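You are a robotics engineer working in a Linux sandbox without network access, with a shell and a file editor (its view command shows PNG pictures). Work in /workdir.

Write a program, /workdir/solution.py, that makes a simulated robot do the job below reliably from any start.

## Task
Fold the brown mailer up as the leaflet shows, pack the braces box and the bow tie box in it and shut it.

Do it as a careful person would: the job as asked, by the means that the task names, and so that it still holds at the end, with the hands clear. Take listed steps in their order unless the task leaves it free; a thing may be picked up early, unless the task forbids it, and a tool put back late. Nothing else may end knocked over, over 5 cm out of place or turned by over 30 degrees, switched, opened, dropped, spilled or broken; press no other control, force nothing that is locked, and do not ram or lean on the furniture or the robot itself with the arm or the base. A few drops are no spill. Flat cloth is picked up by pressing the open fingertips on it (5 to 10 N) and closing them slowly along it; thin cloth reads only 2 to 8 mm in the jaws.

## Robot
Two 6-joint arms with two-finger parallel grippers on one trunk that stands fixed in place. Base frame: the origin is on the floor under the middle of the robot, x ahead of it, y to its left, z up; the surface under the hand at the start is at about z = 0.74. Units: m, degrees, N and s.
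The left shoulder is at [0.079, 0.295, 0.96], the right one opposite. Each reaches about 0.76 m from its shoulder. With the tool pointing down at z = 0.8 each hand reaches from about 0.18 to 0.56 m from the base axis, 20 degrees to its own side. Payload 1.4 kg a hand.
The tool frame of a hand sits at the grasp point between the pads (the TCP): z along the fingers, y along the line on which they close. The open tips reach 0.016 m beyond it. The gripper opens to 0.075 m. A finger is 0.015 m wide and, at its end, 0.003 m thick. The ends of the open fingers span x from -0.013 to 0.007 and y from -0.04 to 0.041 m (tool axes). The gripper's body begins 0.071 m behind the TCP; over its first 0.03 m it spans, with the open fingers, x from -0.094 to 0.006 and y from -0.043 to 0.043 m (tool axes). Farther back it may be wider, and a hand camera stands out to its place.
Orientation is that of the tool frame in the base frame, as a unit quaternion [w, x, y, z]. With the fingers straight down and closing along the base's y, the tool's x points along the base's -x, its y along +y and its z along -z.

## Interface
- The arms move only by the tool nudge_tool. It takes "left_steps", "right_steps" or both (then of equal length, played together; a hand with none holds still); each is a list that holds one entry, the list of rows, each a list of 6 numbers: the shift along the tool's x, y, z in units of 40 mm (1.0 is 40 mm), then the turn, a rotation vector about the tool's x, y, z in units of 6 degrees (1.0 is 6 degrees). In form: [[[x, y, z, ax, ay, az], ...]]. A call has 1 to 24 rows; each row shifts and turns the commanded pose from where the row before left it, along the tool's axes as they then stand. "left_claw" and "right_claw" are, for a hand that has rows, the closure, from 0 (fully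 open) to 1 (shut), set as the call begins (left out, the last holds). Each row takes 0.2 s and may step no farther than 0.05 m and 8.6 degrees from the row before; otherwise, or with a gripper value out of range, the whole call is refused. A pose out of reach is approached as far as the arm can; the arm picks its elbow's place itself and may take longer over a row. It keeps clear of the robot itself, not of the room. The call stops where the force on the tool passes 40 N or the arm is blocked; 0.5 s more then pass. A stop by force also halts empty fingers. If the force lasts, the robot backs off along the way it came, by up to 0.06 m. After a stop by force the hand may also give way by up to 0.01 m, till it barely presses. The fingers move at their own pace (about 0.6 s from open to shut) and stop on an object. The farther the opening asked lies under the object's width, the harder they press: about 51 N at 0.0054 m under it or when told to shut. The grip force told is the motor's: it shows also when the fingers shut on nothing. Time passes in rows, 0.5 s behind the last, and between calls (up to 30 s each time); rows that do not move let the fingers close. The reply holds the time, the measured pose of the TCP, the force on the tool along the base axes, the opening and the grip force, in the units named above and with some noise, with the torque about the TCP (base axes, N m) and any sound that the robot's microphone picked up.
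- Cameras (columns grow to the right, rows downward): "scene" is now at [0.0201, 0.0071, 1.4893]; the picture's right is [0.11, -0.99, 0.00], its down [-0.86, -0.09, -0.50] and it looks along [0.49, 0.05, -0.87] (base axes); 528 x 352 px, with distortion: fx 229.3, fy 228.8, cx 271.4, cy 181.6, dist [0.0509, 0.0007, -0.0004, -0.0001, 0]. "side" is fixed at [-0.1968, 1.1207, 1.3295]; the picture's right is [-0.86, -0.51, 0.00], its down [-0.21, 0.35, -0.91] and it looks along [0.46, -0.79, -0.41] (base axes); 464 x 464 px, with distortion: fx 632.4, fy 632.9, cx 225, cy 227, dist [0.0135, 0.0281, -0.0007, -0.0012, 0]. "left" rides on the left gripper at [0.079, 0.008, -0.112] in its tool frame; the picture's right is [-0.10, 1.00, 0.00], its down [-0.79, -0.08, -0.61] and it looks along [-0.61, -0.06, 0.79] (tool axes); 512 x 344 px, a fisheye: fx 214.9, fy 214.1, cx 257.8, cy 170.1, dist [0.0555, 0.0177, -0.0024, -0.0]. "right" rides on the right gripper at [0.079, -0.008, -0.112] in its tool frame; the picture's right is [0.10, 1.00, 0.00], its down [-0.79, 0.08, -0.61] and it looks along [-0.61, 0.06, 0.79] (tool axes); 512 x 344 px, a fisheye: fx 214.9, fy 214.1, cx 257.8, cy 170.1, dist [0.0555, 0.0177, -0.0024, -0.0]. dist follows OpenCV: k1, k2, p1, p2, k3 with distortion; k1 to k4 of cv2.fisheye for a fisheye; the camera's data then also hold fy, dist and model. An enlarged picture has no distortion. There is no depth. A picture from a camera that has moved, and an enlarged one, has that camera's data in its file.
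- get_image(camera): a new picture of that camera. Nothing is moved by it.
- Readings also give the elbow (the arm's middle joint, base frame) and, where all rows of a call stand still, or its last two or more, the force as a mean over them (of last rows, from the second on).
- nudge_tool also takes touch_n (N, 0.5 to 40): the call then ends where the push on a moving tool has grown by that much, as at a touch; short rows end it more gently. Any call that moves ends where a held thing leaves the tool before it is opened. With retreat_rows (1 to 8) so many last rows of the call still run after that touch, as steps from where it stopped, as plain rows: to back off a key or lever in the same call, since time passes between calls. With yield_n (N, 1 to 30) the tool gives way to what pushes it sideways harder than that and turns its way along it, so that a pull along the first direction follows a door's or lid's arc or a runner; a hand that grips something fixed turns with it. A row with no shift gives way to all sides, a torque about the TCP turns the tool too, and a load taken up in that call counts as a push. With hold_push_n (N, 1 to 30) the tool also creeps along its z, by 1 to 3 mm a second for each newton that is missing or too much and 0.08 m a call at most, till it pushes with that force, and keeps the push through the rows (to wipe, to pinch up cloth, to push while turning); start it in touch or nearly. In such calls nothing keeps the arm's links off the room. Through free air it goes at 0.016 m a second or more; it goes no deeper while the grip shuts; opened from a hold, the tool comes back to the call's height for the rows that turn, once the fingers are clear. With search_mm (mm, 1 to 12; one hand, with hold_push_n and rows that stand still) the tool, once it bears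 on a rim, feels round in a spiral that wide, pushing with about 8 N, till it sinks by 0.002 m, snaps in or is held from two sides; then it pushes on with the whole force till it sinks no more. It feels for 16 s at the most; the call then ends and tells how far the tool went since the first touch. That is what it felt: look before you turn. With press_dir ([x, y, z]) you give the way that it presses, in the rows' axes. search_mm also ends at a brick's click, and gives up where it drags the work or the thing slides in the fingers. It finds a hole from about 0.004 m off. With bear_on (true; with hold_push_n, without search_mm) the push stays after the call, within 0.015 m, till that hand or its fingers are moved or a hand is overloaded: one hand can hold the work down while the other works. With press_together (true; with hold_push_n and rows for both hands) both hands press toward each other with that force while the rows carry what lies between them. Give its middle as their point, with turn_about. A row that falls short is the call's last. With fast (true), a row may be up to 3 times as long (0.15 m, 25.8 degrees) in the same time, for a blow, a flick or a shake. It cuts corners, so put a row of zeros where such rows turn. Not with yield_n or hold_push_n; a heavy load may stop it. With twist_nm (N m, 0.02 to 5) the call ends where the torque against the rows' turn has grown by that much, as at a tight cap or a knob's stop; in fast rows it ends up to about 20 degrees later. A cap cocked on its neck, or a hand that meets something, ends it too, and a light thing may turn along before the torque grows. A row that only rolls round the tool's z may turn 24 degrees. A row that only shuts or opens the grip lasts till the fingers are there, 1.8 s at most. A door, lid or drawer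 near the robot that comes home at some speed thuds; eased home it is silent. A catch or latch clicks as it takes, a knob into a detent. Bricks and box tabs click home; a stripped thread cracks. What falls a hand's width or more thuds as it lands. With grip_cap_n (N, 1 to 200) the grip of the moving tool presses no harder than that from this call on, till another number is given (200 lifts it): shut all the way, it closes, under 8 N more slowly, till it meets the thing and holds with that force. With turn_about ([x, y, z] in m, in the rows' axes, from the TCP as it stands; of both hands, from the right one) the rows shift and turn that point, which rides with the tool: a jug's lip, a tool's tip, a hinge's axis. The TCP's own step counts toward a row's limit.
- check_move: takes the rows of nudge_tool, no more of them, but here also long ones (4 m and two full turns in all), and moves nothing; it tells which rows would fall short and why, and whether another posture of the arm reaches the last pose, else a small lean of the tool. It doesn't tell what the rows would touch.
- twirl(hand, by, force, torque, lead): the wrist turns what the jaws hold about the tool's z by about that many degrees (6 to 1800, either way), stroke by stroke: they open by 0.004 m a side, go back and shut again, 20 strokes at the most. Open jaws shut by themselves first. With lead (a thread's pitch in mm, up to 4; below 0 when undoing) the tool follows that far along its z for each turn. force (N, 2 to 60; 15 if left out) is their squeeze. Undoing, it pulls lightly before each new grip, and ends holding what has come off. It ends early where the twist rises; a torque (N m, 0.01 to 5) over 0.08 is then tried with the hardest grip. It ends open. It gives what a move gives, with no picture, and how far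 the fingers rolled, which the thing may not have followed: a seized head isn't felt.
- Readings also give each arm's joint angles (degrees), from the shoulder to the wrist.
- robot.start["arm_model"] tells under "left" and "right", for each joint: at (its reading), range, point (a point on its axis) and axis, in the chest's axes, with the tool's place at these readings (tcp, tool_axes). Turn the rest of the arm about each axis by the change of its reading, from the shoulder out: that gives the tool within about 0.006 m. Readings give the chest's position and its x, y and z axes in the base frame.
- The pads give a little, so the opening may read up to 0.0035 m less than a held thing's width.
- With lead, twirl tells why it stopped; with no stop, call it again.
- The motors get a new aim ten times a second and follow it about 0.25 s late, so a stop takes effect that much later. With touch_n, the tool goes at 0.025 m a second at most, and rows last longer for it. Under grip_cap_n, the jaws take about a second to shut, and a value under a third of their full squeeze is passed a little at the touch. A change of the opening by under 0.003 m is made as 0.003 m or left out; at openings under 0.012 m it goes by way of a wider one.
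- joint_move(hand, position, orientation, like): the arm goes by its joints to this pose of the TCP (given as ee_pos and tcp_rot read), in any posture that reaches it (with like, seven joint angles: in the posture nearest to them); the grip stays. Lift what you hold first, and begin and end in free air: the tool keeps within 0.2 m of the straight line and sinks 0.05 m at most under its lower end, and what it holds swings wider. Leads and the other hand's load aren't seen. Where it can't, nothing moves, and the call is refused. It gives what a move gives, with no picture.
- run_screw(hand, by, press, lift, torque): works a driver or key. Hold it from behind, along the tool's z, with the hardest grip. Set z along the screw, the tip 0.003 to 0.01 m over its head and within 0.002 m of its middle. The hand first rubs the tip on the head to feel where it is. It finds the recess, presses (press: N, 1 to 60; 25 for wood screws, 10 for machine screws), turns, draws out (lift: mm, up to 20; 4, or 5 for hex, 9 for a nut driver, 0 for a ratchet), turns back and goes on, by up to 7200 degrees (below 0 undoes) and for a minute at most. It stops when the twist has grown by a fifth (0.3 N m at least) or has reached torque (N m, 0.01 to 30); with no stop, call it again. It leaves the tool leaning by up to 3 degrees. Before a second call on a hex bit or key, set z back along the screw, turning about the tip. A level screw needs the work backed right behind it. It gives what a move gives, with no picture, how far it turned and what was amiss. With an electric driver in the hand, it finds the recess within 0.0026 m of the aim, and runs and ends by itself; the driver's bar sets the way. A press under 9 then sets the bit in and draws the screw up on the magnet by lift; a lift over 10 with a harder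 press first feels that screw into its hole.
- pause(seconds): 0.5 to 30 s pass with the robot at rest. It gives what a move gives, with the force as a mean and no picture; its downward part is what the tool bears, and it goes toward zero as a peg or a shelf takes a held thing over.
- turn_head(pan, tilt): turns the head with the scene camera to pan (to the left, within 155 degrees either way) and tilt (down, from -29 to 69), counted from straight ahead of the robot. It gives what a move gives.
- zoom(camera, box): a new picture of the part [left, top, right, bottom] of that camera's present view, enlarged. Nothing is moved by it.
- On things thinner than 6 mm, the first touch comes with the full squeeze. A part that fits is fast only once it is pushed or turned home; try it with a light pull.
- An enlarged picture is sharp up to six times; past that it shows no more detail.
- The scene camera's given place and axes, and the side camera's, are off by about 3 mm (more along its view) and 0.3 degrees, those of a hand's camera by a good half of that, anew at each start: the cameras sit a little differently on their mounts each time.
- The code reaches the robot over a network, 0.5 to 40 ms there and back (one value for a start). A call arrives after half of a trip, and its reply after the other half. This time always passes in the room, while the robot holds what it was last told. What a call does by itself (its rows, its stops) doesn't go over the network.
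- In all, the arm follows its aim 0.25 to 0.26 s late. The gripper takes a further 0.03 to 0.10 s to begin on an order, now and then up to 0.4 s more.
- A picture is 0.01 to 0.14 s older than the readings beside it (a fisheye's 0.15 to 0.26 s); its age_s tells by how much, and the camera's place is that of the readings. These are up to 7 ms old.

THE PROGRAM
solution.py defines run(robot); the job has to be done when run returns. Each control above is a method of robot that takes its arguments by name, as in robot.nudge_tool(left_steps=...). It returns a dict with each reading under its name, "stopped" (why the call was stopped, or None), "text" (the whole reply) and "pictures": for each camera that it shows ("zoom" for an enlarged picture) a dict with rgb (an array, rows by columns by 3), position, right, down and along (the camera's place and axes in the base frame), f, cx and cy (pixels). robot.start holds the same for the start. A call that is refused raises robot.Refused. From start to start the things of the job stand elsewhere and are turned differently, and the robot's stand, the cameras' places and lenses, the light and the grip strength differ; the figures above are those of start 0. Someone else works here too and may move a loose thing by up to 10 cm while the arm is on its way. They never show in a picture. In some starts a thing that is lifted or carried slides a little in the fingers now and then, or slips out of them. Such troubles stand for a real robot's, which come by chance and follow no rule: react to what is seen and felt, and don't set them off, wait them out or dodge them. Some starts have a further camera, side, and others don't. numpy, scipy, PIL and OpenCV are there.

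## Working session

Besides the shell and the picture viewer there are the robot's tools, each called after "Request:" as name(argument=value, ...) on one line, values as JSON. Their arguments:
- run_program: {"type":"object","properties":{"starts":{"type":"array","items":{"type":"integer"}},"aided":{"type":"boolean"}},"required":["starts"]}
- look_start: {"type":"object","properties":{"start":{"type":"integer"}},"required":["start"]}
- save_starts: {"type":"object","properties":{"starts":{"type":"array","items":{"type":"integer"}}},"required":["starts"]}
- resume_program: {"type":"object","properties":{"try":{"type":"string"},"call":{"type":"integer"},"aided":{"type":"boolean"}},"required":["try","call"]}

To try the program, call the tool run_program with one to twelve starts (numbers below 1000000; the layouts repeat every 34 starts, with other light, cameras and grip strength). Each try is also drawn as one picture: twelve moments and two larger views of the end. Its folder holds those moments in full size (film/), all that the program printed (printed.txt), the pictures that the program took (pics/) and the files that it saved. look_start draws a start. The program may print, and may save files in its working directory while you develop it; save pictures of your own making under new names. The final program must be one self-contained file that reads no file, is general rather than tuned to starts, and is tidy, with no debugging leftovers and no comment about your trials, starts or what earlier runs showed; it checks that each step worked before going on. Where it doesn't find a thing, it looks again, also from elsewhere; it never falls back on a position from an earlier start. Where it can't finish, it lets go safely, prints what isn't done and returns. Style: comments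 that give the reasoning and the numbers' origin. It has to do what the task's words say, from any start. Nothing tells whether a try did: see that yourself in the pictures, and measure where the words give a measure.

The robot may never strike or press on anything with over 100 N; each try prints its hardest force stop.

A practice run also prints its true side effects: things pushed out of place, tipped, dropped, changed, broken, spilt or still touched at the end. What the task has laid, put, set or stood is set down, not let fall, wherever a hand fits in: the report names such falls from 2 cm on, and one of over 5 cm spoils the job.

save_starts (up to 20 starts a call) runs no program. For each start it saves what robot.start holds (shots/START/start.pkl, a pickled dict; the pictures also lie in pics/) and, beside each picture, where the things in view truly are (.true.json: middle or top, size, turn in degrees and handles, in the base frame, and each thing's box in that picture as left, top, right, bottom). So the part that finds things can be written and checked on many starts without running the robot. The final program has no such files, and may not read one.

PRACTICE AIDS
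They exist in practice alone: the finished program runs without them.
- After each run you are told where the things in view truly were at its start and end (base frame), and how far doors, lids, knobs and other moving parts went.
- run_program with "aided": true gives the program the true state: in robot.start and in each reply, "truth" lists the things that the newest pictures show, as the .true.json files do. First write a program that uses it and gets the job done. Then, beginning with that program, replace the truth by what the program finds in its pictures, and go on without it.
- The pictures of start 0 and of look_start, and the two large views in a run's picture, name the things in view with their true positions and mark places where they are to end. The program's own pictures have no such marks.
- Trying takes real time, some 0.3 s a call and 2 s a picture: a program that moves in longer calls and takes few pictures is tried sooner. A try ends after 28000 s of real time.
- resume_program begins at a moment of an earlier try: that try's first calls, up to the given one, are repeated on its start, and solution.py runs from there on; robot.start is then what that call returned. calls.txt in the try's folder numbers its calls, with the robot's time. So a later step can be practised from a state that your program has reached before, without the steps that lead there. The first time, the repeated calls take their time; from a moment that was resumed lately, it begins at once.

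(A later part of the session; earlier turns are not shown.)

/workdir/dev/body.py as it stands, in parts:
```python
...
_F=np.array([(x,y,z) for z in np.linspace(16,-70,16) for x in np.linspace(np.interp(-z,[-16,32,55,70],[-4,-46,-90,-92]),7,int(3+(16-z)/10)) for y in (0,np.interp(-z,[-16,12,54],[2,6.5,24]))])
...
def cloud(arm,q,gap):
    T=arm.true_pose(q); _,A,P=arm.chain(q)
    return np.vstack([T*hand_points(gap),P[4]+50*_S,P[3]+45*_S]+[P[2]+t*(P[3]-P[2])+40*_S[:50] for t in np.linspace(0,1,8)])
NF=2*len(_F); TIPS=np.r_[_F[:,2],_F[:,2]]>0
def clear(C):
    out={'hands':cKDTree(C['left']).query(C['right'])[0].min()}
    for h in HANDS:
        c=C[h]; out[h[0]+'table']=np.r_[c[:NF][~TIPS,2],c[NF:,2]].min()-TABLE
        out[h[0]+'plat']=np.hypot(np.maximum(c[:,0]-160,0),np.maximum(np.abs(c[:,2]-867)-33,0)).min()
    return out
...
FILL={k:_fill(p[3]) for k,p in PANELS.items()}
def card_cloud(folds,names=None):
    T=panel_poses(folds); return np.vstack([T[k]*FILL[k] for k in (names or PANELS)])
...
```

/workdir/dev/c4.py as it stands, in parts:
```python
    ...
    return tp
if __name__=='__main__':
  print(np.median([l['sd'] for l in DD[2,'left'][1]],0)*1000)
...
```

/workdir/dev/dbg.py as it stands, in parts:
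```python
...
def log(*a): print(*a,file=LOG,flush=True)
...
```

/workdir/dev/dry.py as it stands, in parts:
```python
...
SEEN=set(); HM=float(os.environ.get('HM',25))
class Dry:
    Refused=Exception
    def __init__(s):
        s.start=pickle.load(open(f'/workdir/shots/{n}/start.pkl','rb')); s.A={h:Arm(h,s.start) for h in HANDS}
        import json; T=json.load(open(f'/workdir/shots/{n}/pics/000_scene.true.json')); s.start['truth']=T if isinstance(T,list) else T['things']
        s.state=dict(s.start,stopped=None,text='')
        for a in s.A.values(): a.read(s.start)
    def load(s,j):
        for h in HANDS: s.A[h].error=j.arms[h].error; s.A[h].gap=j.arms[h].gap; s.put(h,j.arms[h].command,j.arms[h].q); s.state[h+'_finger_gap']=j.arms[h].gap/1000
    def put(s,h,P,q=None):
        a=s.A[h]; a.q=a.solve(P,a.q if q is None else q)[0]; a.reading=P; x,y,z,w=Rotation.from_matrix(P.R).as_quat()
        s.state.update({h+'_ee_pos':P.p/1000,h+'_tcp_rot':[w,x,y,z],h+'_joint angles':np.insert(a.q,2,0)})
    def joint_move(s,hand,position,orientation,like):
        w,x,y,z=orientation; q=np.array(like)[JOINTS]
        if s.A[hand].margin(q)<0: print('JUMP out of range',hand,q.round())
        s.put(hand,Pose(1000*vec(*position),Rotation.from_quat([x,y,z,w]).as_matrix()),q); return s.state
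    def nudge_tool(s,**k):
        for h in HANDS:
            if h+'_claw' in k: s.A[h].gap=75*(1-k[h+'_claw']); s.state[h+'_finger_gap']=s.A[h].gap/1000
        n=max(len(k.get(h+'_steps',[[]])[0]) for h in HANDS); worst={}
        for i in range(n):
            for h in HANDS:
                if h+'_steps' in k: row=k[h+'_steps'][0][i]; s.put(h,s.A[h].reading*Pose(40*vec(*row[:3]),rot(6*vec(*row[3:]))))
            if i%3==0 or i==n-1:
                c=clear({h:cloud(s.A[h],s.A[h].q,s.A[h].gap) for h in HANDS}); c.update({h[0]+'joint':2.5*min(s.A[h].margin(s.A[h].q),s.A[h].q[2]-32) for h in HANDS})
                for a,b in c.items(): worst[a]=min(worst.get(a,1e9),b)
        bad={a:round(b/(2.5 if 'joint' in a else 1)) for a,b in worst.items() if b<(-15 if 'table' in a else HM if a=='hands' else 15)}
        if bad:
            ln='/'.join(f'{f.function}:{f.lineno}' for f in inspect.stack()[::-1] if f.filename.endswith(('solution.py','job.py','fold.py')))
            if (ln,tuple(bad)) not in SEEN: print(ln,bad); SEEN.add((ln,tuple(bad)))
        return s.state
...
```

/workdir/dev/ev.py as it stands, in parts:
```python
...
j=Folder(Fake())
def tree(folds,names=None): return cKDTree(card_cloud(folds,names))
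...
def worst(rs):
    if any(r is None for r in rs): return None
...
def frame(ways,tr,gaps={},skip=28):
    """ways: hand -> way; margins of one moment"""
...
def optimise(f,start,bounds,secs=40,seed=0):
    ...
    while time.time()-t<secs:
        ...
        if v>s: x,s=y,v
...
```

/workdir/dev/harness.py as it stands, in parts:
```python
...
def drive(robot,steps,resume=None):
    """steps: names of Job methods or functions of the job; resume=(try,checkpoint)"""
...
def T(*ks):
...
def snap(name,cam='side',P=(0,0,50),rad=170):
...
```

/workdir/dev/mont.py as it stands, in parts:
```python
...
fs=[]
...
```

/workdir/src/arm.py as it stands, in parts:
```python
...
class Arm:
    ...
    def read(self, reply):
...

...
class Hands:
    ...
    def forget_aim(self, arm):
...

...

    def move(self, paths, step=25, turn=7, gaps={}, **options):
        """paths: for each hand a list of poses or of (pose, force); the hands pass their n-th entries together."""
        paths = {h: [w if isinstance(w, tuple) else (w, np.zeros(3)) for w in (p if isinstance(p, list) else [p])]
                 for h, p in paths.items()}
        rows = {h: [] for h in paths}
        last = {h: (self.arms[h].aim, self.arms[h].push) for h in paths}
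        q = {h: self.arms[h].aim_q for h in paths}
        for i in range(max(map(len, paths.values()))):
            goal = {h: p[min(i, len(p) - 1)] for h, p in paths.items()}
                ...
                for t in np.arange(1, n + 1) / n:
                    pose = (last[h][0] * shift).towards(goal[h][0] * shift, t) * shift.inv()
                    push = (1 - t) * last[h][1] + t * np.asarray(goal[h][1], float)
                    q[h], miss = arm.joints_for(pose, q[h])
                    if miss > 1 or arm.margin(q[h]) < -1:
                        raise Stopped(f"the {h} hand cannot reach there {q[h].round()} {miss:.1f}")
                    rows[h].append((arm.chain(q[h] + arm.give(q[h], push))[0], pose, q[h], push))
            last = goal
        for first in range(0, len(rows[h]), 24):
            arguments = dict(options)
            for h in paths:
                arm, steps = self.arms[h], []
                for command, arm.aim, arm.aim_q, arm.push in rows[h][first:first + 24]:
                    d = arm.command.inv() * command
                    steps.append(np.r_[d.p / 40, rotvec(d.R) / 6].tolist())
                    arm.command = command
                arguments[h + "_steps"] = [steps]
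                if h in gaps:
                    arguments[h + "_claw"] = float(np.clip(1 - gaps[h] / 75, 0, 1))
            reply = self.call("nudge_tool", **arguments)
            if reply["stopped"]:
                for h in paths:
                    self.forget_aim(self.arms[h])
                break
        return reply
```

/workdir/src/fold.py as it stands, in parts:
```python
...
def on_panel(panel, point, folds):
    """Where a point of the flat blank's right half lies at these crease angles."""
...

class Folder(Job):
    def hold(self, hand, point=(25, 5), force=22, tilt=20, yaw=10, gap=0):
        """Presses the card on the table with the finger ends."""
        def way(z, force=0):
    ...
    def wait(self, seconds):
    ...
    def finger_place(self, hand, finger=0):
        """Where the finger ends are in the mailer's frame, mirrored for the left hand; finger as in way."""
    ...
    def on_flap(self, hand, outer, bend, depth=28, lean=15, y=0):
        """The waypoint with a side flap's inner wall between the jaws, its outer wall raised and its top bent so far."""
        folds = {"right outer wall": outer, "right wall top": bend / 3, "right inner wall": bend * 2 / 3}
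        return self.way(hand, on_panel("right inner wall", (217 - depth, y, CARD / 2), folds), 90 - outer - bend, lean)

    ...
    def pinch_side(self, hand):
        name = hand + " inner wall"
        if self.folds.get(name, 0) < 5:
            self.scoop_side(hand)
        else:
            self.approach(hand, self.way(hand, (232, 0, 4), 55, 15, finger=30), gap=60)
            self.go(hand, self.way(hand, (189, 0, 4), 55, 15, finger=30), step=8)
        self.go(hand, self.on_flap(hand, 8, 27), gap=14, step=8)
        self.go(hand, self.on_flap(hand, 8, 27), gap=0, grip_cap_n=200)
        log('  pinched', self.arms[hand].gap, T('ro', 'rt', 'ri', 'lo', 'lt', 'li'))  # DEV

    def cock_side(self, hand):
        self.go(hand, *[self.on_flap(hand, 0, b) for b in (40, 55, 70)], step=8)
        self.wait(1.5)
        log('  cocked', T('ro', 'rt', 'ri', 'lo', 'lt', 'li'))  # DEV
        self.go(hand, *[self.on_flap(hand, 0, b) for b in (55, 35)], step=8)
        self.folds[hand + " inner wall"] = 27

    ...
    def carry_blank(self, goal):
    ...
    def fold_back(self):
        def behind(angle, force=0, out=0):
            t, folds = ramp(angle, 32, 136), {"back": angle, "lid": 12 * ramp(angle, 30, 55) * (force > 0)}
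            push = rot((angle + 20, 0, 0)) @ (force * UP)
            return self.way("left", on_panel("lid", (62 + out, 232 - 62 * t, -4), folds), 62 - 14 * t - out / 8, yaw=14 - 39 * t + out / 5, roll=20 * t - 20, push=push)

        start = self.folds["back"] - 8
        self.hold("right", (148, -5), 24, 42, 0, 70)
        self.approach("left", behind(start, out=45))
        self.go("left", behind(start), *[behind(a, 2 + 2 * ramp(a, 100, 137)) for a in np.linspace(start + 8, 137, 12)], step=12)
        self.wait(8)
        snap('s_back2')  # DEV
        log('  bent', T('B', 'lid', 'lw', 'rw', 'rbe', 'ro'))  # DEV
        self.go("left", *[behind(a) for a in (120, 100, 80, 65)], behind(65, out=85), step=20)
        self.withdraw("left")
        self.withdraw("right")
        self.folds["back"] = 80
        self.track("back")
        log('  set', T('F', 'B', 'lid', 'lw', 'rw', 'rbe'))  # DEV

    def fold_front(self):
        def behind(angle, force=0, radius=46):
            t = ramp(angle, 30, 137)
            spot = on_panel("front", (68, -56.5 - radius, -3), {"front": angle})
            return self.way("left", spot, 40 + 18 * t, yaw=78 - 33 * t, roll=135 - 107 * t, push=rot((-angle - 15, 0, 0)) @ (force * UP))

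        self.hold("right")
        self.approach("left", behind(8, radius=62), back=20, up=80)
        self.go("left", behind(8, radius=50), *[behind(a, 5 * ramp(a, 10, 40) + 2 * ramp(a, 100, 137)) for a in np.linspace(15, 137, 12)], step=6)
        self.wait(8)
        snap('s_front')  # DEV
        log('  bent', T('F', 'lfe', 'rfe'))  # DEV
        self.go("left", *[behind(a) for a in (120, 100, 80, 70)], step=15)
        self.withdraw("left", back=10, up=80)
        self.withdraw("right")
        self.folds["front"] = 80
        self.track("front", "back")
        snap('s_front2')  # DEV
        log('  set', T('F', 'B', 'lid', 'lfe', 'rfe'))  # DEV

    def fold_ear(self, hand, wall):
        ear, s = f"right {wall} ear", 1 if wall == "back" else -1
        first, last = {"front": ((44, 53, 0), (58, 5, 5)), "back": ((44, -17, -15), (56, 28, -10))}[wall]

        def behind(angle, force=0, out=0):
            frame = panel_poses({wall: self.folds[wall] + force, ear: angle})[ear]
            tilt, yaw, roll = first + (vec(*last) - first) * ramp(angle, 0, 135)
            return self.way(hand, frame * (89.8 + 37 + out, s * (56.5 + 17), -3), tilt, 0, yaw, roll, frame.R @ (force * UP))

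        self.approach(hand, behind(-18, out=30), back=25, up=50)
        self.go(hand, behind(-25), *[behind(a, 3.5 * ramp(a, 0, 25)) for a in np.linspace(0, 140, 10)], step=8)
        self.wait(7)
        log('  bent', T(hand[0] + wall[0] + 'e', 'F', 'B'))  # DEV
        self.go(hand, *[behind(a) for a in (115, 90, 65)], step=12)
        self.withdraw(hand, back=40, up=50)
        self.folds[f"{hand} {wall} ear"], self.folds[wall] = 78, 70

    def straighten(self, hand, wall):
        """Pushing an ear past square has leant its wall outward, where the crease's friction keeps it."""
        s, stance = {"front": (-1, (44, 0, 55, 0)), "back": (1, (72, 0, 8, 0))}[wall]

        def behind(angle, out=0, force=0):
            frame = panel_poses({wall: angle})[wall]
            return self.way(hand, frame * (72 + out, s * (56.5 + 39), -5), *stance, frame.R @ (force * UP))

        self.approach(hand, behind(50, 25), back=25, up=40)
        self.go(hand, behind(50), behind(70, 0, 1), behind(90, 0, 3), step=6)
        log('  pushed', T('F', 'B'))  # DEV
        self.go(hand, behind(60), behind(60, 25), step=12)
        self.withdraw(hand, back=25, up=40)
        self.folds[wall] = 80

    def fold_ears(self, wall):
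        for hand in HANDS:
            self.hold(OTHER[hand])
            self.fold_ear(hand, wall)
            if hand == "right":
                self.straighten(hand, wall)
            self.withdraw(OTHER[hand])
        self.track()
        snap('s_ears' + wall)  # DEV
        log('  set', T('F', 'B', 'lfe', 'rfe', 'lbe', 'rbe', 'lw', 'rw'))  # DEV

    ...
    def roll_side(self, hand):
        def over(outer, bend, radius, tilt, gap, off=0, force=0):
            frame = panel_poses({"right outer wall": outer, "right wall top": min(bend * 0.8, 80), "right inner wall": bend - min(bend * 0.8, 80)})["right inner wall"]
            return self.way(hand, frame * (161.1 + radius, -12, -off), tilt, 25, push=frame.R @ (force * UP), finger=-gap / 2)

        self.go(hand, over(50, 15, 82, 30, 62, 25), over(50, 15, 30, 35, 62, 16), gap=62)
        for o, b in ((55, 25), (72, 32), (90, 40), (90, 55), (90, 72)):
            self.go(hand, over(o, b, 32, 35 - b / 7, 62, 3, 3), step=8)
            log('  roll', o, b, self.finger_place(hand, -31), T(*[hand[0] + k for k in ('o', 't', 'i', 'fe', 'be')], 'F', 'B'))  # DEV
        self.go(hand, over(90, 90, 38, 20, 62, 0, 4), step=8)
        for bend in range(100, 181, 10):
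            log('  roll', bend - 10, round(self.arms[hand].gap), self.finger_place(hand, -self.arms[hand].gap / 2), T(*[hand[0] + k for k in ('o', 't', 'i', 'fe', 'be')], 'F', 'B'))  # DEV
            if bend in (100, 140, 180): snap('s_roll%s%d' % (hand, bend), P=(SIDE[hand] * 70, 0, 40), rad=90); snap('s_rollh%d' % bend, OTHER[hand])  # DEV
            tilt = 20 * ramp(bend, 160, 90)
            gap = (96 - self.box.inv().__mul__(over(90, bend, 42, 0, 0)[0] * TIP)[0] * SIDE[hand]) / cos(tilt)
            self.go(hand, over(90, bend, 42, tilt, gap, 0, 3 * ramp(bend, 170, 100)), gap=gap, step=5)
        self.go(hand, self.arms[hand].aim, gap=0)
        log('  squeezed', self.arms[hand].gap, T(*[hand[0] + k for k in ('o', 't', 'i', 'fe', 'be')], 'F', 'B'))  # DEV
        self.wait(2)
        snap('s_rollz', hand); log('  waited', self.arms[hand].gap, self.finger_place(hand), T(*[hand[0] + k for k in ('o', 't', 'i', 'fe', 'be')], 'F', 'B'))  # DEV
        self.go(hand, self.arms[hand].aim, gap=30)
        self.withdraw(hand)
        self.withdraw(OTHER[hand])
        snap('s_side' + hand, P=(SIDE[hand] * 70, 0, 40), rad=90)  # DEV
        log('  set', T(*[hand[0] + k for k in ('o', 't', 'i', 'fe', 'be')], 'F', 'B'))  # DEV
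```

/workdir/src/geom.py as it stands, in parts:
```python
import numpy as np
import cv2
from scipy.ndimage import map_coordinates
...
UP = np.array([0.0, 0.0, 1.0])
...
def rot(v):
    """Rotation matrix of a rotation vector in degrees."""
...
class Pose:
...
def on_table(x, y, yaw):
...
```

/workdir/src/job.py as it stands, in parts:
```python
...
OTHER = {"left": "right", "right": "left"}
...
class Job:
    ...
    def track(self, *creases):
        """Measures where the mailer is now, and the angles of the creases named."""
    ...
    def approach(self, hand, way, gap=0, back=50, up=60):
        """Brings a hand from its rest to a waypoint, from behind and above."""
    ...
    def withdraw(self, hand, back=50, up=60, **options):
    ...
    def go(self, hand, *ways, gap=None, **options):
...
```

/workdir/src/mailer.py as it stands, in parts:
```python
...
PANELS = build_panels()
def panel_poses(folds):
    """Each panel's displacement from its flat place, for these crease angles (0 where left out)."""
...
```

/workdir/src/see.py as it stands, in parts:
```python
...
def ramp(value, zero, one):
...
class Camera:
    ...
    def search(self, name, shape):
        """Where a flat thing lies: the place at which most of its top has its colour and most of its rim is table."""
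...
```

```bash
cd /workdir && python3 - <<'E'
s=open('src/fold.py').read()
def rep(a,b):
    global s
    assert a in s,a
    s=s.replace(a,b)
rep('''folds = {"right outer wall": outer, "right wall top": bend / 3, "right inner wall": bend * 2 / 3}''','''folds = {"right outer wall": outer, "right wall top": bend - min(bend / 2, 12), "right inner wall": min(bend / 2, 12)}''')
rep('''        name = hand + " inner wall"
''','''        name = hand + " wall top"
''')
rep('''        self.go(hand, *[self.on_flap(hand, 0, b) for b in (40, 55, 70)], step=8)
        self.wait(1.5)''','''        self.withdraw(OTHER[hand])
        self.hold(OTHER[hand], (-132, 0), tilt=40)
        self.go(hand, *[self.on_flap(hand, 7, b) for b in (35, 50, 65)], step=8)
        self.wait(2)''')
rep('''self.folds[hand + " inner wall"] = 27''','''self.folds[hand + " wall top"] = 27''')
rep('''        def behind(angle, force=0, out=0):
            t, folds = ramp(angle, 32, 136), {"back": angle, "lid": 12 * ramp(angle, 30, 55) * (force > 0)}
            push = rot((angle + 20, 0, 0)) @ (force * UP)
            return self.way("left", on_panel("lid", (62 + out, 232 - 62 * t, -4), folds), 62 - 14 * t - out / 8, yaw=14 - 39 * t + out / 5, roll=20 * t - 20, push=push)
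''','''        def behind(angle, force=0, out=0, radius=None):
            t, folds = ramp(angle, 32, 136), {"back": angle, "lid": 12 * ramp(angle, 30, 55) * (force > 0) * (radius is None)}
            push = rot((min(angle + 20, 168), 0, 0)) @ (force * UP)
            spot = on_panel("lid", (62 + out, 56.5 + (radius or 175 - 62 * t), -4), folds)
            return self.way("left", spot, 62 - 14 * t - out / 8, yaw=14 - 39 * t + out / 5, roll=20 * t - 20, push=push)
''')
rep('''self.hold("right", (148, -5), 24, 42, 0, 70)''','''self.hold("right", (148, -5), 24, 48, 0, 70)''')
rep('''        self.wait(8)
        snap('s_back2')  # DEV''','''        self.go("left", behind(132, 4, radius=80), behind(134, 7, radius=46), behind(145, 14, radius=46), behind(153, 22, radius=46), step=8)
        self.wait(8)
        snap('s_back2')  # DEV''')
rep('''self.go("left", *[behind(a) for a in (120, 100, 80, 65)], behind(65, out=85), step=20)''','''self.go("left", behind(135, radius=46), *[behind(a) for a in (115, 100, 85, 75)], behind(75, out=85), step=20)''')
rep('''self.folds["back"] = 80
        self.track("back")''','''self.folds.update({"back": 89, "left back ear": -22, "right back ear": -22})
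        self.track()''')
rep('''        self.hold("right")
        self.approach("left", behind(8, radius=62)''','''        self.hold("right", (25, 18))
        self.approach("left", behind(8, radius=62)''')
rep('''for a in np.linspace(15, 137, 12)], step=6)
''','''for a in np.linspace(15, 137, 12)],
                behind(145, 14), behind(153, 22), step=6)
''')
rep('''self.go("left", *[behind(a) for a in (120, 100, 80, 70)], step=15)''','''self.go("left", *[behind(a) for a in (135, 115, 95, 78)], step=15)''')
rep('''self.folds["front"] = 80
        self.track("front", "back")''','''self.folds.update({"front": 89, "left front ear": -22, "right front ear": -22})
        self.track()''')
rep('''self.approach(hand, behind(-18, out=30), back=25, up=50)
        self.go(hand, behind(-25), *[behind(a, 3.5 * ramp(a, 0, 25)) for a in np.linspace(0, 140, 10)], step=8)''','''self.approach(hand, behind(-36, out=30), back=25, up=50)
        self.go(hand, behind(-45), *[behind(a, 3.5 * ramp(a, -20, 10)) for a in np.linspace(-20, 142, 11)], step=8)''')
rep('''self.folds[wall] = 78, 70''','''self.folds[wall] = 84, 81''')
rep('''self.approach(hand, behind(50, 25), back=25, up=40)
        self.go(hand, behind(50), behind(70, 0, 1), behind(90, 0, 3), step=6)''','''self.approach(hand, behind(60, 25), back=25, up=40)
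        self.go(hand, behind(60), behind(80, 0, 1), behind(96, 0, 3), step=6)''')
rep('''self.go(hand, behind(60), behind(60, 25), step=12)
        self.withdraw(hand, back=25, up=40)
        self.folds[wall] = 80''','''self.go(hand, behind(70), behind(70, 25), step=12)
        self.withdraw(hand, back=25, up=40)
        self.folds[wall] = 89''')
rep('''        for o, b in ((55, 25), (72, 32), (90, 40), (90, 55), (90, 72)):
            self.go(hand, over(o, b, 32, 35 - b / 7, 62, 3, 3), step=8)
            log('  roll', o, b, self.finger_place(hand, -31), T(*[hand[0] + k for k in ('o', 't', 'i', 'fe', 'be')], 'F', 'B'))  # DEV
        self.go(hand, over(90, 90, 38, 20, 62, 0, 4), step=8)
''','''        self.go(hand, *[over(o, b, 32, 35 - b / 7, 62, 3, 3) for o, b in ((55, 25), (72, 32), (90, 40), (90, 55), (90, 72))],
                over(90, 90, 38, 20, 62, 0, 4), step=8)
''')
rep('''            log('  roll', bend - 10,''','''            if bend % 20 == 0: log('  roll', bend - 10,''')
rep('''; snap('s_rollh%d' % bend, OTHER[hand])''','')
open('src/fold.py','w').write(s)

s=open('src/arm.py').read()
rep('''        for first in range(0, len(rows[h]), 24):
            arguments = dict(options)''','''        first, restarts = 0, 0
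        while first < len(rows[h]):
            arguments = dict(options)''')
rep('''            if reply["stopped"]:
                for h in paths:
                    self.forget_aim(self.arms[h])
                break
''','''            if not reply["stopped"]:
                first += 24
                continue
            for h in paths:
                self.forget_aim(self.arms[h])
            # Card that springs off the fingers counts as a lost load and halts the call; unless carrying, go on.
            row = re.search(r"row (\\d+).*held thing left", reply["stopped"])
            if carrying or not row or restarts > 3:
                break
            first, restarts = first + int(row[1]) - 1, restarts + 1
''')
rep('''gaps={}, **options):''','''gaps={}, carrying=False, **options):''')
open('src/arm.py','w').write(s)
s=open('src/geom.py').read()
rep('import numpy as np\n','import re\nimport numpy as np\n')
open('src/geom.py','w').write(s)
E
cat > solution.py <<'E'
import sys; sys.path.insert(0,'/workdir/dev')
from harness import *
def carry(j,x): j.carry_blank(on_table(x,0,-90))
def run(robot): drive(robot,['start_walls','fold_back',(carry,440),'fold_front',('fold_ears','front'),(carry,390),('fold_ears','back'),('raise_side','right'),('roll_side','right')],('042_start33','place_blank'))
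E
python3 dev/dry.py 33 2>&1 | tail -20
```

```text
run:4/start_walls:100/cock_side:61/hold:15/go:145 {'ltable': -26}
run:4/start_walls:100/cock_side:62/go:145 {'ltable': -26}
run:4/start_walls:100/cock_side:65/go:145 {'ltable': -26}
run:4/start_walls:101/start_wall:82/go:145 {'ltable': -26}
run:4/start_walls:101/start_wall:84/withdraw:141/go:145 {'ltable': -22}
run:4/fold_back:123/hold:15/go:145 {'rtable': -15}
run:4/fold_back:124/approach:137/go:145 {'rtable': -15}
run:4/fold_back:125/go:145 {'rtable': -15}
run:4/fold_back:126/go:145 {'rtable': -15}
run:4/fold_back:130/go:145 {'rtable': -15}
run:4/fold_back:131/withdraw:141/go:145 {'rtable': -15}
run:4/fold_front:145/go:145 {'ltable': -17}
STOPPED fold_ears_back the left hand cannot reach there [ 3. 89. 17. 91. 45. -7.] 1.0 ['fold_ears:193', 'fold_ear:167', 'approach:137', 'go:145']
dry ok
```

```bash
cd /workdir && python3 - <<'E'
s=open('src/fold.py').read()
def rep(a,b):
    global s
    assert a in s,a
    s=s.replace(a,b)
rep('''frame * (89.8 + 37 + out, s * (56.5 + 17), -3)''','''frame * (89.8 + 37, s * (56.5 + 17), -3) + (out, 0, 0)''')
rep('''self.approach(hand, behind(-36, out=30), back=25, up=50)''','''self.approach(hand, behind(-45, out=32), back=25, up=50)''')
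open('src/fold.py','w').write(s)
E
sed -i 's/(carry,390)/(carry,380)/' solution.py; python3 dev/dry.py 33 2>&1 | grep -v table | tail -20
```

```text
dry ok
```

Request:
resume_program(try="042_start33", call=81, aided=true)

```text
start 33: the program ran to its end; ended at 498 s after 215 calls; force stops 1, the hardest at 40 N; side effects: none; picture: runs/056_start33/film.png
truly, at the start (base frame, m): brown mailer middle [0.35, -0.066, 0.741], turned -94.0 degrees; braces box middle [0.349, -0.449, 0.749], turned 81.0 degrees; brown mailer inside top [0.354, -0.066, 0.743], turned -94.0 degrees; bow tie box middle [0.418, 0.261, 0.749], turned -157.0 degrees; brown mailer right inner wall middle [0.336, -0.256, 0.741], turned to 0.0 degrees (shut 90.0, open 0.0); brown mailer left wall top middle [0.362, 0.092, 0.741], turned to 0.0 degrees (shut 90.0, open 0.0); brown mailer left outer wall middle [0.359, 0.058, 0.741], turned to -0.0 degrees (shut 90.0, open 0.0); brown mailer left front ear middle [0.273, 0.055, 0.741], turned to -0.0 degrees (shut 90.0, open 0.0); brown mailer right wall top middle [0.338, -0.223, 0.741], turned to 0.0 degrees (shut 90.0, open 0.0); brown mailer left inner wall middle [0.364, 0.125, 0.741], turned to 0.0 degrees (shut 90.0, open 0.0); brown mailer right outer wall middle [0.341, -0.189, 0.741], turned to -0.0 degrees (shut 90.0, open 0.0); brown mailer right back ear middle [0.427, -0.187, 0.741], turned to 0.0 degrees (shut 90.0, open 0.0); brown mailer left back ear middle [0.444, 0.042, 0.741], turned to 0.0 degrees (shut 90.0, open 0.0); brown mailer right front ear middle [0.256, -0.174, 0.741], turned to -0.0 degrees (shut 90.0, open 0.0); brown mailer front wall middle [0.263, -0.059, 0.741], turned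 to -0.0 degrees (shut 90.0, open 0.0); brown mailer back wall middle [0.437, -0.072, 0.741], turned to -0.0 degrees (shut 90.0, open 0.0)
truly, at the end (base frame, m): brown mailer middle [0.375, 0.012, 0.741], turned -91.0 degrees; braces box middle [0.349, -0.449, 0.749], turned 81.0 degrees; brown mailer inside top [0.379, 0.012, 0.743], turned -91.0 degrees; bow tie box middle [0.418, 0.376, 0.749], turned -177.0 degrees; brown mailer left inner wall middle [0.378, 0.204, 0.742], turned to 0.1 degrees (shut 90.0, open 0.0); brown mailer left lid wing middle [0.447, 0.116, 0.857], turned to 0.1 degrees (shut 90.0, open 0.0); brown mailer left wall top middle [0.377, 0.17, 0.742], turned to 0.1 degrees (shut 90.0, open 0.0); brown mailer right wall top middle [0.373, -0.119, 0.792], turned to 51.3 degrees (shut 90.0, open 0.0); brown mailer right lid wing middle [0.444, -0.093, 0.857], turned to 0.2 degrees (shut 90.0, open 0.0); brown mailer left front ear middle [0.293, 0.128, 0.753], turned to -0.8 degrees (shut 90.0, open 0.0); brown mailer right inner wall middle [0.374, -0.089, 0.803], turned to 64.0 degrees (shut 90.0, open 0.0); brown mailer left outer wall middle [0.377, 0.136, 0.742], turned to 0.3 degrees (shut 90.0, open 0.0); brown mailer right front ear middle [0.299, -0.092, 0.772], turned to 52.7 degrees (shut 90.0, open 0.0); brown mailer right outer wall middle [0.373, -0.1, 0.765], turned to 50.8 degrees (shut 90.0, open 0.0); brown mailer left back ear middle [0.411, 0.104, 0.773], turned to 85.6 degrees (shut 90.0, open 0.0); brown mailer right back ear middle [0.409, -0.081, 0.773], turned to 82.0 degrees (shut 90.0, open 0.0)
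truly, parts that move: brown mailer right inner wall turns from 90 (shut) to 0 (open) degrees: 0 at the start, -4.6 to 113.3 on the way, 64 at the end; brown mailer left wall top turns from 90 (shut) to 0 (open) degrees: 0 at the start, -0.1 to 0.2 on the way, 0.1 at the end; brown mailer left outer wall turns from 90 (shut) to 0 (open) degrees: -0 at the start, -0 to 3.8 on the way, 0.3 at the end; brown mailer left front ear turns from 90 (shut) to 0 (open) degrees: -0 at the start, -1.6 to 0.1 on the way, -0.8 at the end; brown mailer right wall top turns from 90 (shut) to 0 (open) degrees: 0 at the start, -0.1 to 90.7 on the way, 51.3 at the end; brown mailer left inner wall turns from 90 (shut) to 0 (open) degrees: 0 at the start, 0 to 0.2 on the way, 0.1 at the end; brown mailer right outer wall turns from 90 (shut) to 0 (open) degrees: -0 at the start, -2.5 to 90.4 on the way, 50.8 at the end; brown mailer right back ear turns from 90 (shut) to 0 (open) degrees: 0 at the start, -49.2 to 139.3 on the way, 82 at the end
```

```bash
cd /workdir && dev/L; G=0.7 python3 dev/mont.py m 4 0.7 's_back2*' 's_front*' 's_ears*' 's_rollright180*' 's_rollz*' 's_side*'
```

```text
  lifted [215.5   0.   -2.2] [375,-1,0 y-89 t0] ro=6 rt=5 ri=4 lo=0 lt=-0 li=0
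  lifted [215.4   0.   -2.2] [375,-1,0 y-89 t0] ro=6 rt=6 ri=5 lo=0 lt=-0 li=0
  pinched 2.1 [376,-1,0 y-89 t0] ro=8 rt=13 ri=14 lo=0 lt=-0 li=0
  cocked [377,-5,0 y-89 t0] ro=1 rt=58 ri=13 lo=0 lt=-0 li=0
  tipped [347,-5,51 y-90 t62] F=62 B=-0 lid=0 ro=0 rt=34 ri=3
  set [376,-5,1 y-89 t0] F=26 B=-0 lid=0 ro=2 rt=33 ri=2
  tipped [404,-3,52 y-90 t62] F=26 B=62 lid=0 ro=6 rt=32 ri=2
  set [376,-3,1 y-90 t1] F=26 B=25 lid=0 ro=-0 rt=35 ri=3
  free [375,-2,1 y-91 t0] F=26 B=26
== start_walls call 135 t 182
  bent [375,-2,0 y-91 t0] B=153 lid=2 lw=0 rw=-1 rbe=-49 ro=-0
  track [381.3  -5.5 -91. ] [375,-2,1 y-91 t0] 
  set [375,-2,1 y-91 t0] F=26 B=90 lid=1 lw=0 rw=0 rbe=-25
== fold_back call 151 t 225
  pinched 2.1 [376,2,2 y-90 t1] ro=2 rt=31 ri=1 lo=0 lt=-0 li=0
  track [444.2   2.2 -90.2] [438,6,1 y-90 t0] 
== carry_440 call 163 t 240
   >> 164 stopped (right hand): the force on the tool passed its limit at 40 N (the readings are from after the stop); the commanded pose is now the measured one ['stopped (right hand): the force on the tool passed its l
  bent [467,113,1 y-89 t0] F=29 lfe=0 rfe=0
  track [468.2 110.  -88. ] [461,116,1 y-87 t0] 
  set [461,116,1 y-87 t0] F=29 B=85 lid=1 lfe=0 rfe=0
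== fold_front call 179 t 277
  bent [461,116,0 y-87 t0] lfe=-2 F=24 B=82
  bent [464,120,0 y-87 t0] rfe=11 F=31 B=80
  pushed [464,120,0 y-87 t0] F=31 B=80
  track [471.2 112.8 -87.9] [464,120,0 y-87 t0] 
  set [464,120,0 y-87 t0] F=31 B=80 lfe=-1 rfe=11 lbe=-24 rbe=-24 lw=0 rw=0
== fold_ears_front call 213 t 351
  pinched 2.1 [464,126,1 y-87 t0] ro=2 rt=29 ri=4 lo=0 lt=0 li=0
  track [381.6  10.3 -90.4] [375,14,0 y-90 t0] 
== carry_380 call 225 t 367
  bent [375,14,0 y-90 t0] lbe=146 F=31 B=77
  bent [375,14,0 y-90 t0] rbe=139 F=31 B=74
  pushed [373,14,0 y-90 t0] F=31 B=90
  track [380.5  10.6 -91.2] [373,14,0 y-90 t0] 
  set [373,14,0 y-90 t0] F=31 B=83 lfe=-1 rfe=11 lbe=86 rbe=82 lw=0 rw=0
== fold_ears_back call 259 t 441
  pinched 2.1 [374,14,0 y-90 t0] ro=5 rt=29 ri=2 lo=0 lt=0 li=0
  raised [375,13,0 y-90 t0] ro=83 rt=21 ri=-1 rfe=83 rbe=88 F=24 B=83
== raise_side_right call 272 t 468
  roll 90 62 [ 51.7 -14.3  64.1] [374,13,0 y-90 t0] ro=89 rt=79 ri=13 rfe=89 rbe=90 F=25 B=83
  roll 110 50 [ 48.8 -13.3  49.2] [375,13,0 y-90 t0] ro=89 rt=88 ri=24 rfe=88 rbe=92 F=25 B=83
  roll 130 41 [ 56.1 -12.2  37.7] [375,13,0 y-90 t0] ro=88 rt=90 ri=40 rfe=88 rbe=89 F=25 B=84
  roll 150 32 [ 65.6 -11.2  29. ] [375,13,0 y-90 t0] ro=88 rt=90 ri=60 rfe=88 rbe=89 F=25 B=84
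  roll 170 19 [76.3 -9.7 26.3] [375,13,0 y-90 t0] ro=90 rt=85 ri=79 rfe=90 rbe=90 F=25 B=84
   >> 286 stopped in row 1 (right hand): the held thing left the tool; the commanded pose is now the measured one ['stopped in row 1 (right hand): the held thing left the tool; the commanded pose is now the measured one'
  squeezed 8.3 [375,13,1 y-90 t0] ro=90 rt=67 ri=113 rfe=90 rbe=90 F=25 B=84
  waited 8.3 [ 90.8 -10.6  22.6] [375,13,1 y-90 t0] ro=90 rt=67 ri=113 rfe=90 rbe=90 F=25 B=84
  set [375,12,0 y-91 t0] ro=51 rt=51 ri=64 rfe=53 rbe=82 F=25 B=84
== roll_side_right call 296 t 498
/workdir/runs/056_start33 8
```

View /workdir/v/m.png

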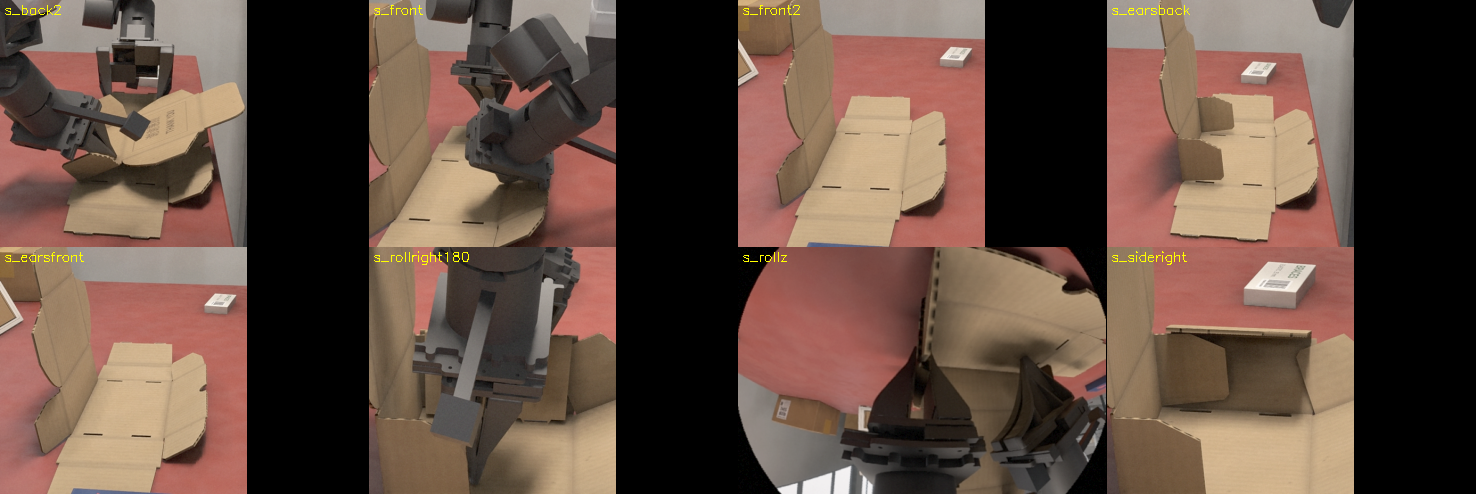

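```bash
cd /workdir && cat dev/body.py dev/ev.py dev/drypatch.py
```

```text
import sys; sys.path.insert(0,'/workdir/src')
from see import *
from scipy.spatial import cKDTree
def _box(a,b,s=9):
    g=np.stack(np.meshgrid(*[np.linspace(u,v,max(2,int((v-u)/s)+1)) for u,v in zip(a,b)],indexing='ij'),-1).reshape(-1,3)
    return g[(np.isclose(g,a)|np.isclose(g,b)).any(1)]
_F=np.array([(x,y,z) for z in np.linspace(16,-70,16) for x in np.linspace(np.interp(-z,[-16,32,55,70],[-4,-46,-90,-92]),7,int(3+(16-z)/10)) for y in (0,np.interp(-z,[-16,12,54],[2,6.5,24]))])
_A=np.radians(np.arange(0,360,20))
_REST=np.vstack([_box((-94,-43,-101),(6,43,-71)),[(-44+30*np.cos(a),30*np.sin(a),z) for a in _A for z in range(-190,-100,10)],_box((68,-20,-134),(100,20,-102)),_box((-15,-6,-132),(70,6,-120))])
def hand_points(gap): return np.vstack([_F+(0,gap/2,0),_F*(1,-1,1)-(0,gap/2,0),_REST])
_S=np.array([unit(v) for v in np.random.default_rng(0).normal(size=(120,3))])
def cloud(arm,q,gap):
    T=arm.true_pose(q); _,A,P=arm.chain(q)
    return np.vstack([T*hand_points(gap),P[4]+50*_S,P[3]+45*_S]+[P[2]+t*(P[3]-P[2])+40*_S[:50] for t in np.linspace(0,1,8)])
NF=2*len(_F); TIPS=np.r_[_F[:,2],_F[:,2]]>0
def clear(C):
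    out={'hands':cKDTree(C['left']).query(C['right'])[0].min()}
    for h in HANDS:
        c=C[h]; out[h[0]+'table']=np.r_[c[:NF][~TIPS,2],c[NF:,2]].min()-TABLE
        out[h[0]+'plat']=np.hypot(np.maximum(c[:,0]-160,0),np.maximum(np.abs(c[:,2]-867)-33,0)).min()
    return out
from mailer import *
def _fill(o,s=5):
    g=np.stack(np.meshgrid(np.arange(o[:,0].min(),o[:,0].max(),s),np.arange(o[:,1].min(),o[:,1].max(),s)),-1).reshape(-1,2)
    g=[p for p in g if cv2.pointPolygonTest(o.astype(np.float32),tuple(map(float,p)),False)>=0]
    g+=[a+t*(b-a) for a,b in zip(o,np.roll(o,-1,0)) for t in np.linspace(0,1,int(np.linalg.norm(b-a)/3)+2)]
    return np.c_[np.array(g),np.full(len(g),1.5)]
FILL={k:_fill(p[3]) for k,p in PANELS.items()}
def card_cloud(folds,names=None):
    T=panel_poses(folds); return np.vstack([T[k]*FILL[k] for k in (names or PANELS)])
START=__import__('pickle').load(open('/workdir/shots/33/start.pkl','rb'))
ARMS={h:Arm(h,START) for h in HANDS}
def tool(B,p,back,cam,off=(1.5,0,16)):
    R=B.R@axes(-vec(*back),cam); return Pose(B*vec(*p)-R@vec(*off),R)
def orient(tilt,yaw,roll):
    """tilt from vertical toward +x, then yaw (positive: back end toward the robot), roll about the tool"""
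    R=rot((0,0,-yaw))@rot((0,tilt,0))@rot((0,0,yaw*0+roll)); return R@UP,R@vec(0,-1,0)
def rate(B,P,trees,gap=0,hand='right',skip=28):
    a=ARMS[hand]; q,miss=a.joints_for(P,a.first_guess(P))
    if miss>1: return None
    c=cloud(a,q,gap); m=np.ones(len(c),bool); m[:NF]=np.r_[_F[:,2],_F[:,2]]<16-skip
    return dict(j=min(a.margin(q),q[2]-30),tab=c[NF:,2].min()-TABLE,plat=np.hypot(np.maximum(c[:,0]-160,0),np.maximum(np.abs(c[:,2]-867)-33,0)).min(),
                card=min(t.query(B.inv()*c[m])[0].min() for t in trees) if trees else 99,q=q)
def show(res,n=8):
    for sc,k,r in sorted(res,key=lambda x:-x[0])[:n]: print(round(sc),k,{a:np.round(b).astype(int).tolist() for a,b in r.items()})
import sys,itertools; sys.path[:0]=['/workdir/src','/workdir/dev']
from body import *
from body import _F
from fold import *
class Fake: start=START
j=Folder(Fake())
def tree(folds,names=None): return cKDTree(card_cloud(folds,names))
def rt(hand,way,tr,gap=0,skip=28):
    P=way[0] if isinstance(way,tuple) else way
    return rate(j.box,P,[tr] if tr else [],gap,hand,skip)
def worst(rs):
    if any(r is None for r in rs): return None
    return {k:min(r[k] for r in rs) for k in ('j','tab','plat','card')}
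def sc(r,card=1): return min(r['j']*2,r['tab'],r['plat'],r['card']*2*card)
def cl(hand,way,gap=0):
    a=ARMS[hand]; P=way[0] if isinstance(way,tuple) else way; return cloud(a,a.joints_for(P,a.first_guess(P))[0],gap)
def apart(a,b): return cKDTree(a).query(b)[0].min()
W=dict(j=2,tab=1,plat=1,card=2,h=0.8)
def frame(ways,tr,gaps={},skip=28):
    """ways: hand -> way; margins of one moment"""
    out={}; C={}
    for h,w in ways.items():
        a=ARMS[h]; P=w[0] if isinstance(w,tuple) else w; q,miss=a.joints_for(P,a.first_guess(P))
        c=C[h]=cloud(a,q,gaps.get(h,0)); m=np.ones(len(c),bool); m[:NF]=np.r_[_F[:,2],_F[:,2]]<16-(skip[h] if isinstance(skip,dict) else skip)
        t=tr[h] if isinstance(tr,dict) else tr
        out[h[0]+'j']=min(a.margin(q),q[2]-30)-miss; out[h[0]+'tab']=c[NF:,2].min()-TABLE
        out[h[0]+'plat']=np.hypot(np.maximum(c[:,0]-160,0),np.maximum(np.abs(c[:,2]-867)-33,0)).min()
        if t: out[h[0]+'card']=t.query(j.box.inv()*c[m],distance_upper_bound=40)[0].clip(0,40).min()
    if len(C)==2: out['_h']=cKDTree(C['left']).query(C['right'],distance_upper_bound=70)[0].clip(0,70).min()
    return out
def total(fr):
    v=np.array([x*W[k[1:]] for f in fr for k,x in f.items()]); return -6*np.log(np.exp(-(v-v.min())/6).sum())+v.min()
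def report(fr): return {k:[int(f[k]) for f in fr if k in f] for k in dict.fromkeys(k for f in fr for k in f) if min(f[k] for f in fr if k in f)*W[k[1:]]<40}
def optimise(f,start,bounds,secs=40,seed=0):
    import time; t=time.time(); rng=np.random.default_rng(seed); lo,hi=np.array(bounds,float).T; x=np.array(start,float); s=total(f(*x)); n=0
    while time.time()-t<secs:
        k=0.35*(1-(time.time()-t)/secs)+0.03; y=np.clip(x+k*(hi-lo)*rng.normal(size=len(x))*(rng.random(len(x))<0.35),lo,hi).round(); v=total(f(*y)); n+=1
        if v>s: x,s=y,v
    print(round(s,1),n,x.astype(int).tolist(),report(f(*x))); return x

import os
from fold import *
def patch(Job):
    Job.track=lambda s,*a,**k:None
    def cal(s): s.box=on_table(float(os.environ.get('X',355)),0,-90)
    for k in ('survey','calibrate','place_blank'): setattr(Job,k,cal)
    Job.park=lambda s,n:None
```

```bash
cd /workdir && python3 - <<'E'
s=open('dev/dry.py').read()
def rep(a,b):
    global s
    assert a in s,a
    s=s.replace(a,b)
rep('''class Dry:''','''import builtins
from body import _F
_TR={}
def card(c,skip):
    J=builtins.J
    if not hasattr(J,'box'): return 99,''
    key=tuple(sorted(J.folds.items()))
    if key not in _TR:
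        T=panel_poses(J.folds); _TR[key]=(cKDTree(card_cloud(J.folds)),np.concatenate([[k]*len(FILL[k]) for k in PANELS]))
    m=np.ones(len(c),bool); m[:NF]=np.r_[_F[:,2],_F[:,2]]<=16-skip
    d,i=_TR[key][0].query(J.box.inv()*c[m],distance_upper_bound=60); k=d.argmin()
    return (d[k],str(_TR[key][1][i[k]])) if d[k]<60 else (99,'')
def tell(bad):
    if bad:
        ln='/'.join(f'{f.function}:{f.lineno}' for f in inspect.stack()[::-1] if f.filename.endswith(('job.py','fold.py','pack.py')) and f.function not in('go',))
        if (ln,tuple(bad)) not in SEEN: print(ln,bad); SEEN.add((ln,tuple(bad)))
CM=float(os.environ.get('CM',10))
class Dry:''')
rep('''        s.put(hand,Pose(1000*vec(*position)''','''        a=s.A[hand]; o=s.A['left' if hand=='right' else 'right']; oc=cKDTree(cloud(o,o.q,o.gap)); C=[cloud(a,a.q+t*(q-a.q),a.gap) for t in np.linspace(0,1,16)]
        d,name=min(card(c,0) for c in C); hh=min(oc.query(c,distance_upper_bound=80)[0].min() for c in C)
        tell({k:round(v) for k,v,lim in (('JUMP '+name,d,20),('JUMP hands',hh,30)) if v<lim})
        s.put(hand,Pose(1000*vec(*position)''')
rep('''                c=clear({h:cloud(s.A[h],s.A[h].q,s.A[h].gap) for h in HANDS});''','''                C={h:cloud(s.A[h],s.A[h].q,s.A[h].gap) for h in HANDS}
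                for h in HANDS:
                    if h+'_steps' in k: d,name=card(C[h],40); worst['@'+name]=min(worst.get('@'+name,1e9),d)
                c=clear(C);''')
rep('''if b<(-15 if 'table' in a else''','''if b<(-35 if 'table' in a else CM if '@' in a else''')
i=s.index("        if bad:\n            ln="); j=s.index("        return s.state\n    def zoom")
s=s[:i]+"        tell(bad)\n"+s[j:]
open('dev/dry.py','w').write(s)
E
python3 dev/dry.py 33 2>&1 | tail -50
```

```text
fold_back:126 {'@left wing': 1}
fold_back:130 {'@left wing': 1}
fold_back:132/withdraw:141 {'@right inner wall': 1}
carry_blank:107/pinch_side:54 {'@right inner wall': 10}
carry_blank:107/pinch_side:55 {'@right inner wall': 9}
carry_blank:110 {'@right inner wall': 6}
carry_blank:112/let_go_side:69 {'@right inner wall': 9}
carry_blank:112/let_go_side:70 {'@right inner wall': 9}
fold_front:143/hold:14/approach:136 {'JUMP tuck': 2}
fold_front:143/hold:14/approach:137 {'@tuck': 7, '@lid': 3}
fold_front:143/hold:15 {'@lid': 3, '@tuck': 1}
fold_front:145 {'@left front ear': 2}
fold_front:150 {'@left front ear': 2}
fold_front:152/withdraw:141 {'@tuck': 1, '@lid': 2}
fold_front:152/withdraw:142/rest:23 {'JUMP tuck': 3}
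fold_ears:192/hold:14/approach:136 {'JUMP tuck': 18}
fold_ears:192/hold:14/approach:137 {'@tuck': 2}
fold_ears:192/hold:15 {'@tuck': 2, '@lid': 1}
fold_ears:193/fold_ear:168 {'@left front ear': 9, '@left wing': 4}
fold_ears:193/fold_ear:168 {'@left wing': 2}
fold_ears:193/fold_ear:171 {'@left wing': 3}
fold_ears:196/withdraw:141 {'@lid': 2, '@tuck': 2}
fold_ears:196/withdraw:142/rest:23 {'JUMP tuck': 8}
fold_ears:192/hold:15 {'@tuck': 1}
fold_ears:193/fold_ear:168 {'@right front ear': 9, '@right wing': 5}
fold_ears:193/fold_ear:168 {'@right wing': 4}
fold_ears:193/fold_ear:171 {'@right wing': 5}
fold_ears:196/withdraw:141 {'@tuck': 1}
fold_ears:193/fold_ear:168 {'@left back ear': 9}
fold_ears:196/withdraw:141 {'@front': 8}
fold_ears:192/hold:15 {'@tuck': 6, '@lid': 7, '@front': 7}
fold_ears:193/fold_ear:168 {'@right back ear': 10, '@right inner wall': 6}
fold_ears:193/fold_ear:168 {'@right inner wall': 6}
fold_ears:193/fold_ear:171 {'@right inner wall': 6}
fold_ears:195/straighten:183/approach:136 {'JUMP right wing': 7}
fold_ears:195/straighten:184 {'@right inner wall': 9, '@right wing': 8}
fold_ears:195/straighten:186 {'@right wing': 9, '@right inner wall': 4}
fold_ears:195/straighten:187/withdraw:141 {'@right inner wall': 5}
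fold_ears:195/straighten:187/withdraw:142/rest:23 {'JUMP right wing': 9}
raise_side:202/hold:14/approach:137 {'@tuck': 1}
raise_side:202/hold:15 {'@lid': 3, '@tuck': 1, '@left wing': 0}
raise_side:203/pinch_side:54 {'@right inner wall': 10}
raise_side:203/pinch_side:55 {'@right inner wall': 9}
raise_side:204 {'@tuck': 1}
raise_side:207 {'@tuck': 1}
roll_side:224 {'@right front ear': 9}
roll_side:225 {'@right front ear': 2}
roll_side:231/withdraw:141 {'@left wing': 1, '@tuck': 1}
roll_side:231/withdraw:142/rest:23 {'JUMP tuck': 11}
dry ok
```

```bash
cd /workdir && cat > dev/a.py <<'E'
from ev import *
def H(hand,h): x,y,t,l,r=h; return j.way(hand,(x,y,3),t,l,0,r)
def base(**k):
    f={'back':90,'front':90,'right wall top':30,'left back ear':-24,'right back ear':-24,'left front ear':-24,'right front ear':-24}; f.update({a.replace('_',' '):b for a,b in k.items()}); return f
def ear(hand,wall,a,first,last,out=0):
    e=f"right {wall} ear"; s=1 if wall=='back' else -1
    fr=panel_poses({wall:88,e:a})[e]; t,y,r=vec(*first)+(vec(*last)-first)*ramp(a,0,135)
    return j.way(hand,fr*(89.8+37,s*(56.5+17),-3)+(out,0,0),t,0,y,r)
def pusher(a):
    t=ramp(a,30,137); return j.way("left",on_panel("front",(68,-56.5-46,-3),{"front":a}),40+18*t,yaw=78-33*t,roll=135-107*t)
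A=(-45,-20,30,90,142)
def trees(wall,**k): return {a:tree(base(**k,**{f'right {wall} ear':max(a,-24)})) for a in A}
if __name__=='__main__':
  if sys.argv[1]=='f':
    TF=trees('front',left_front_ear=84); TW={a:tree(base(front=a,left_front_ear=-40*(a>140),right_front_ear=-40*(a>140))) for a in (60,100,152)}
    def f(*x):
        j.box=on_table(445,0,-90); h=x[:5]
        fr=[frame({'left':H('left',h),'right':ear('right','front',a,x[5:8],x[8:])},TF[a]) for a in A]
        fr.append(frame({'right':ear('right','front',-45,x[5:8],x[8:],32)},TF[-45]))
        fr+=[frame({'right':H('right',h),'left':pusher(a)},{'right':TW[a],'left':None},skip=10) for a in TW]
        return fr
    optimise(f,(30,15,22,12,100,44,53,0,58,15,5),[(10,60),(5,35),(5,32),(0,28),(40,150),(25,65),(25,85),(-40,60),(45,70),(-10,40),(-40,60)],200)
  else:
    TB=trees('back',left_back_ear=84,left_front_ear=84,right_front_ear=84)
    def f(*x):
        j.box=on_table(x[11],0,-90); h=x[:5]
        fr=[frame({'left':H('left',h),'right':ear('right','back',a,x[5:8],x[8:11])},TB[a]) for a in A]
        fr.append(frame({'right':ear('right','back',-45,x[5:8],x[8:11],32)},TB[-45]))
        return fr
    optimise(f,(30,10,22,12,100,44,-17,-15,56,28,-10,380),[(10,60),(-15,35),(5,32),(0,28),(40,150),(25,65),(-45,0),(-60,60),(45,70),(0,45),(-60,60),(360,400)],200)
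E
(python3 dev/a.py f & python3 dev/a.py b; wait)
```

```text
6.8 4775 [59, -2, 5, 12, 91, 54, -20, 23, 57, 32, 0, 361] {'lcard': [17, 17, 17, 17, 17], 'rj': [19, 21, 32, 38, 34, 14], 'rtab': [35, 35, 34, 32, 30, 35], 'rcard': [9, 7, 13, 10, 7, 30]}
8.1 3244 [52, 33, 8, 21, 97, 41, 85, 12, 61, 8, 19] {'ltab': [67, 67, 67, 67, 67, 51, 43, 35], 'lcard': [14, 14, 14, 14, 14], 'rj': [16, 19, 24, 42, 32, 15, 59, 59, 59], 'rtab': [54, 55, 49, 35, 24, 54, 67, 67, 67], 'rplat': [39, 44, 63, 110, 136, 35, 181, 181, 181], 'rcard': [17, 10, 20, 17, 9, 24, 10, 10, 10], '_h': [70, 70, 70, 70, 57, 40, 43, 56]}
```

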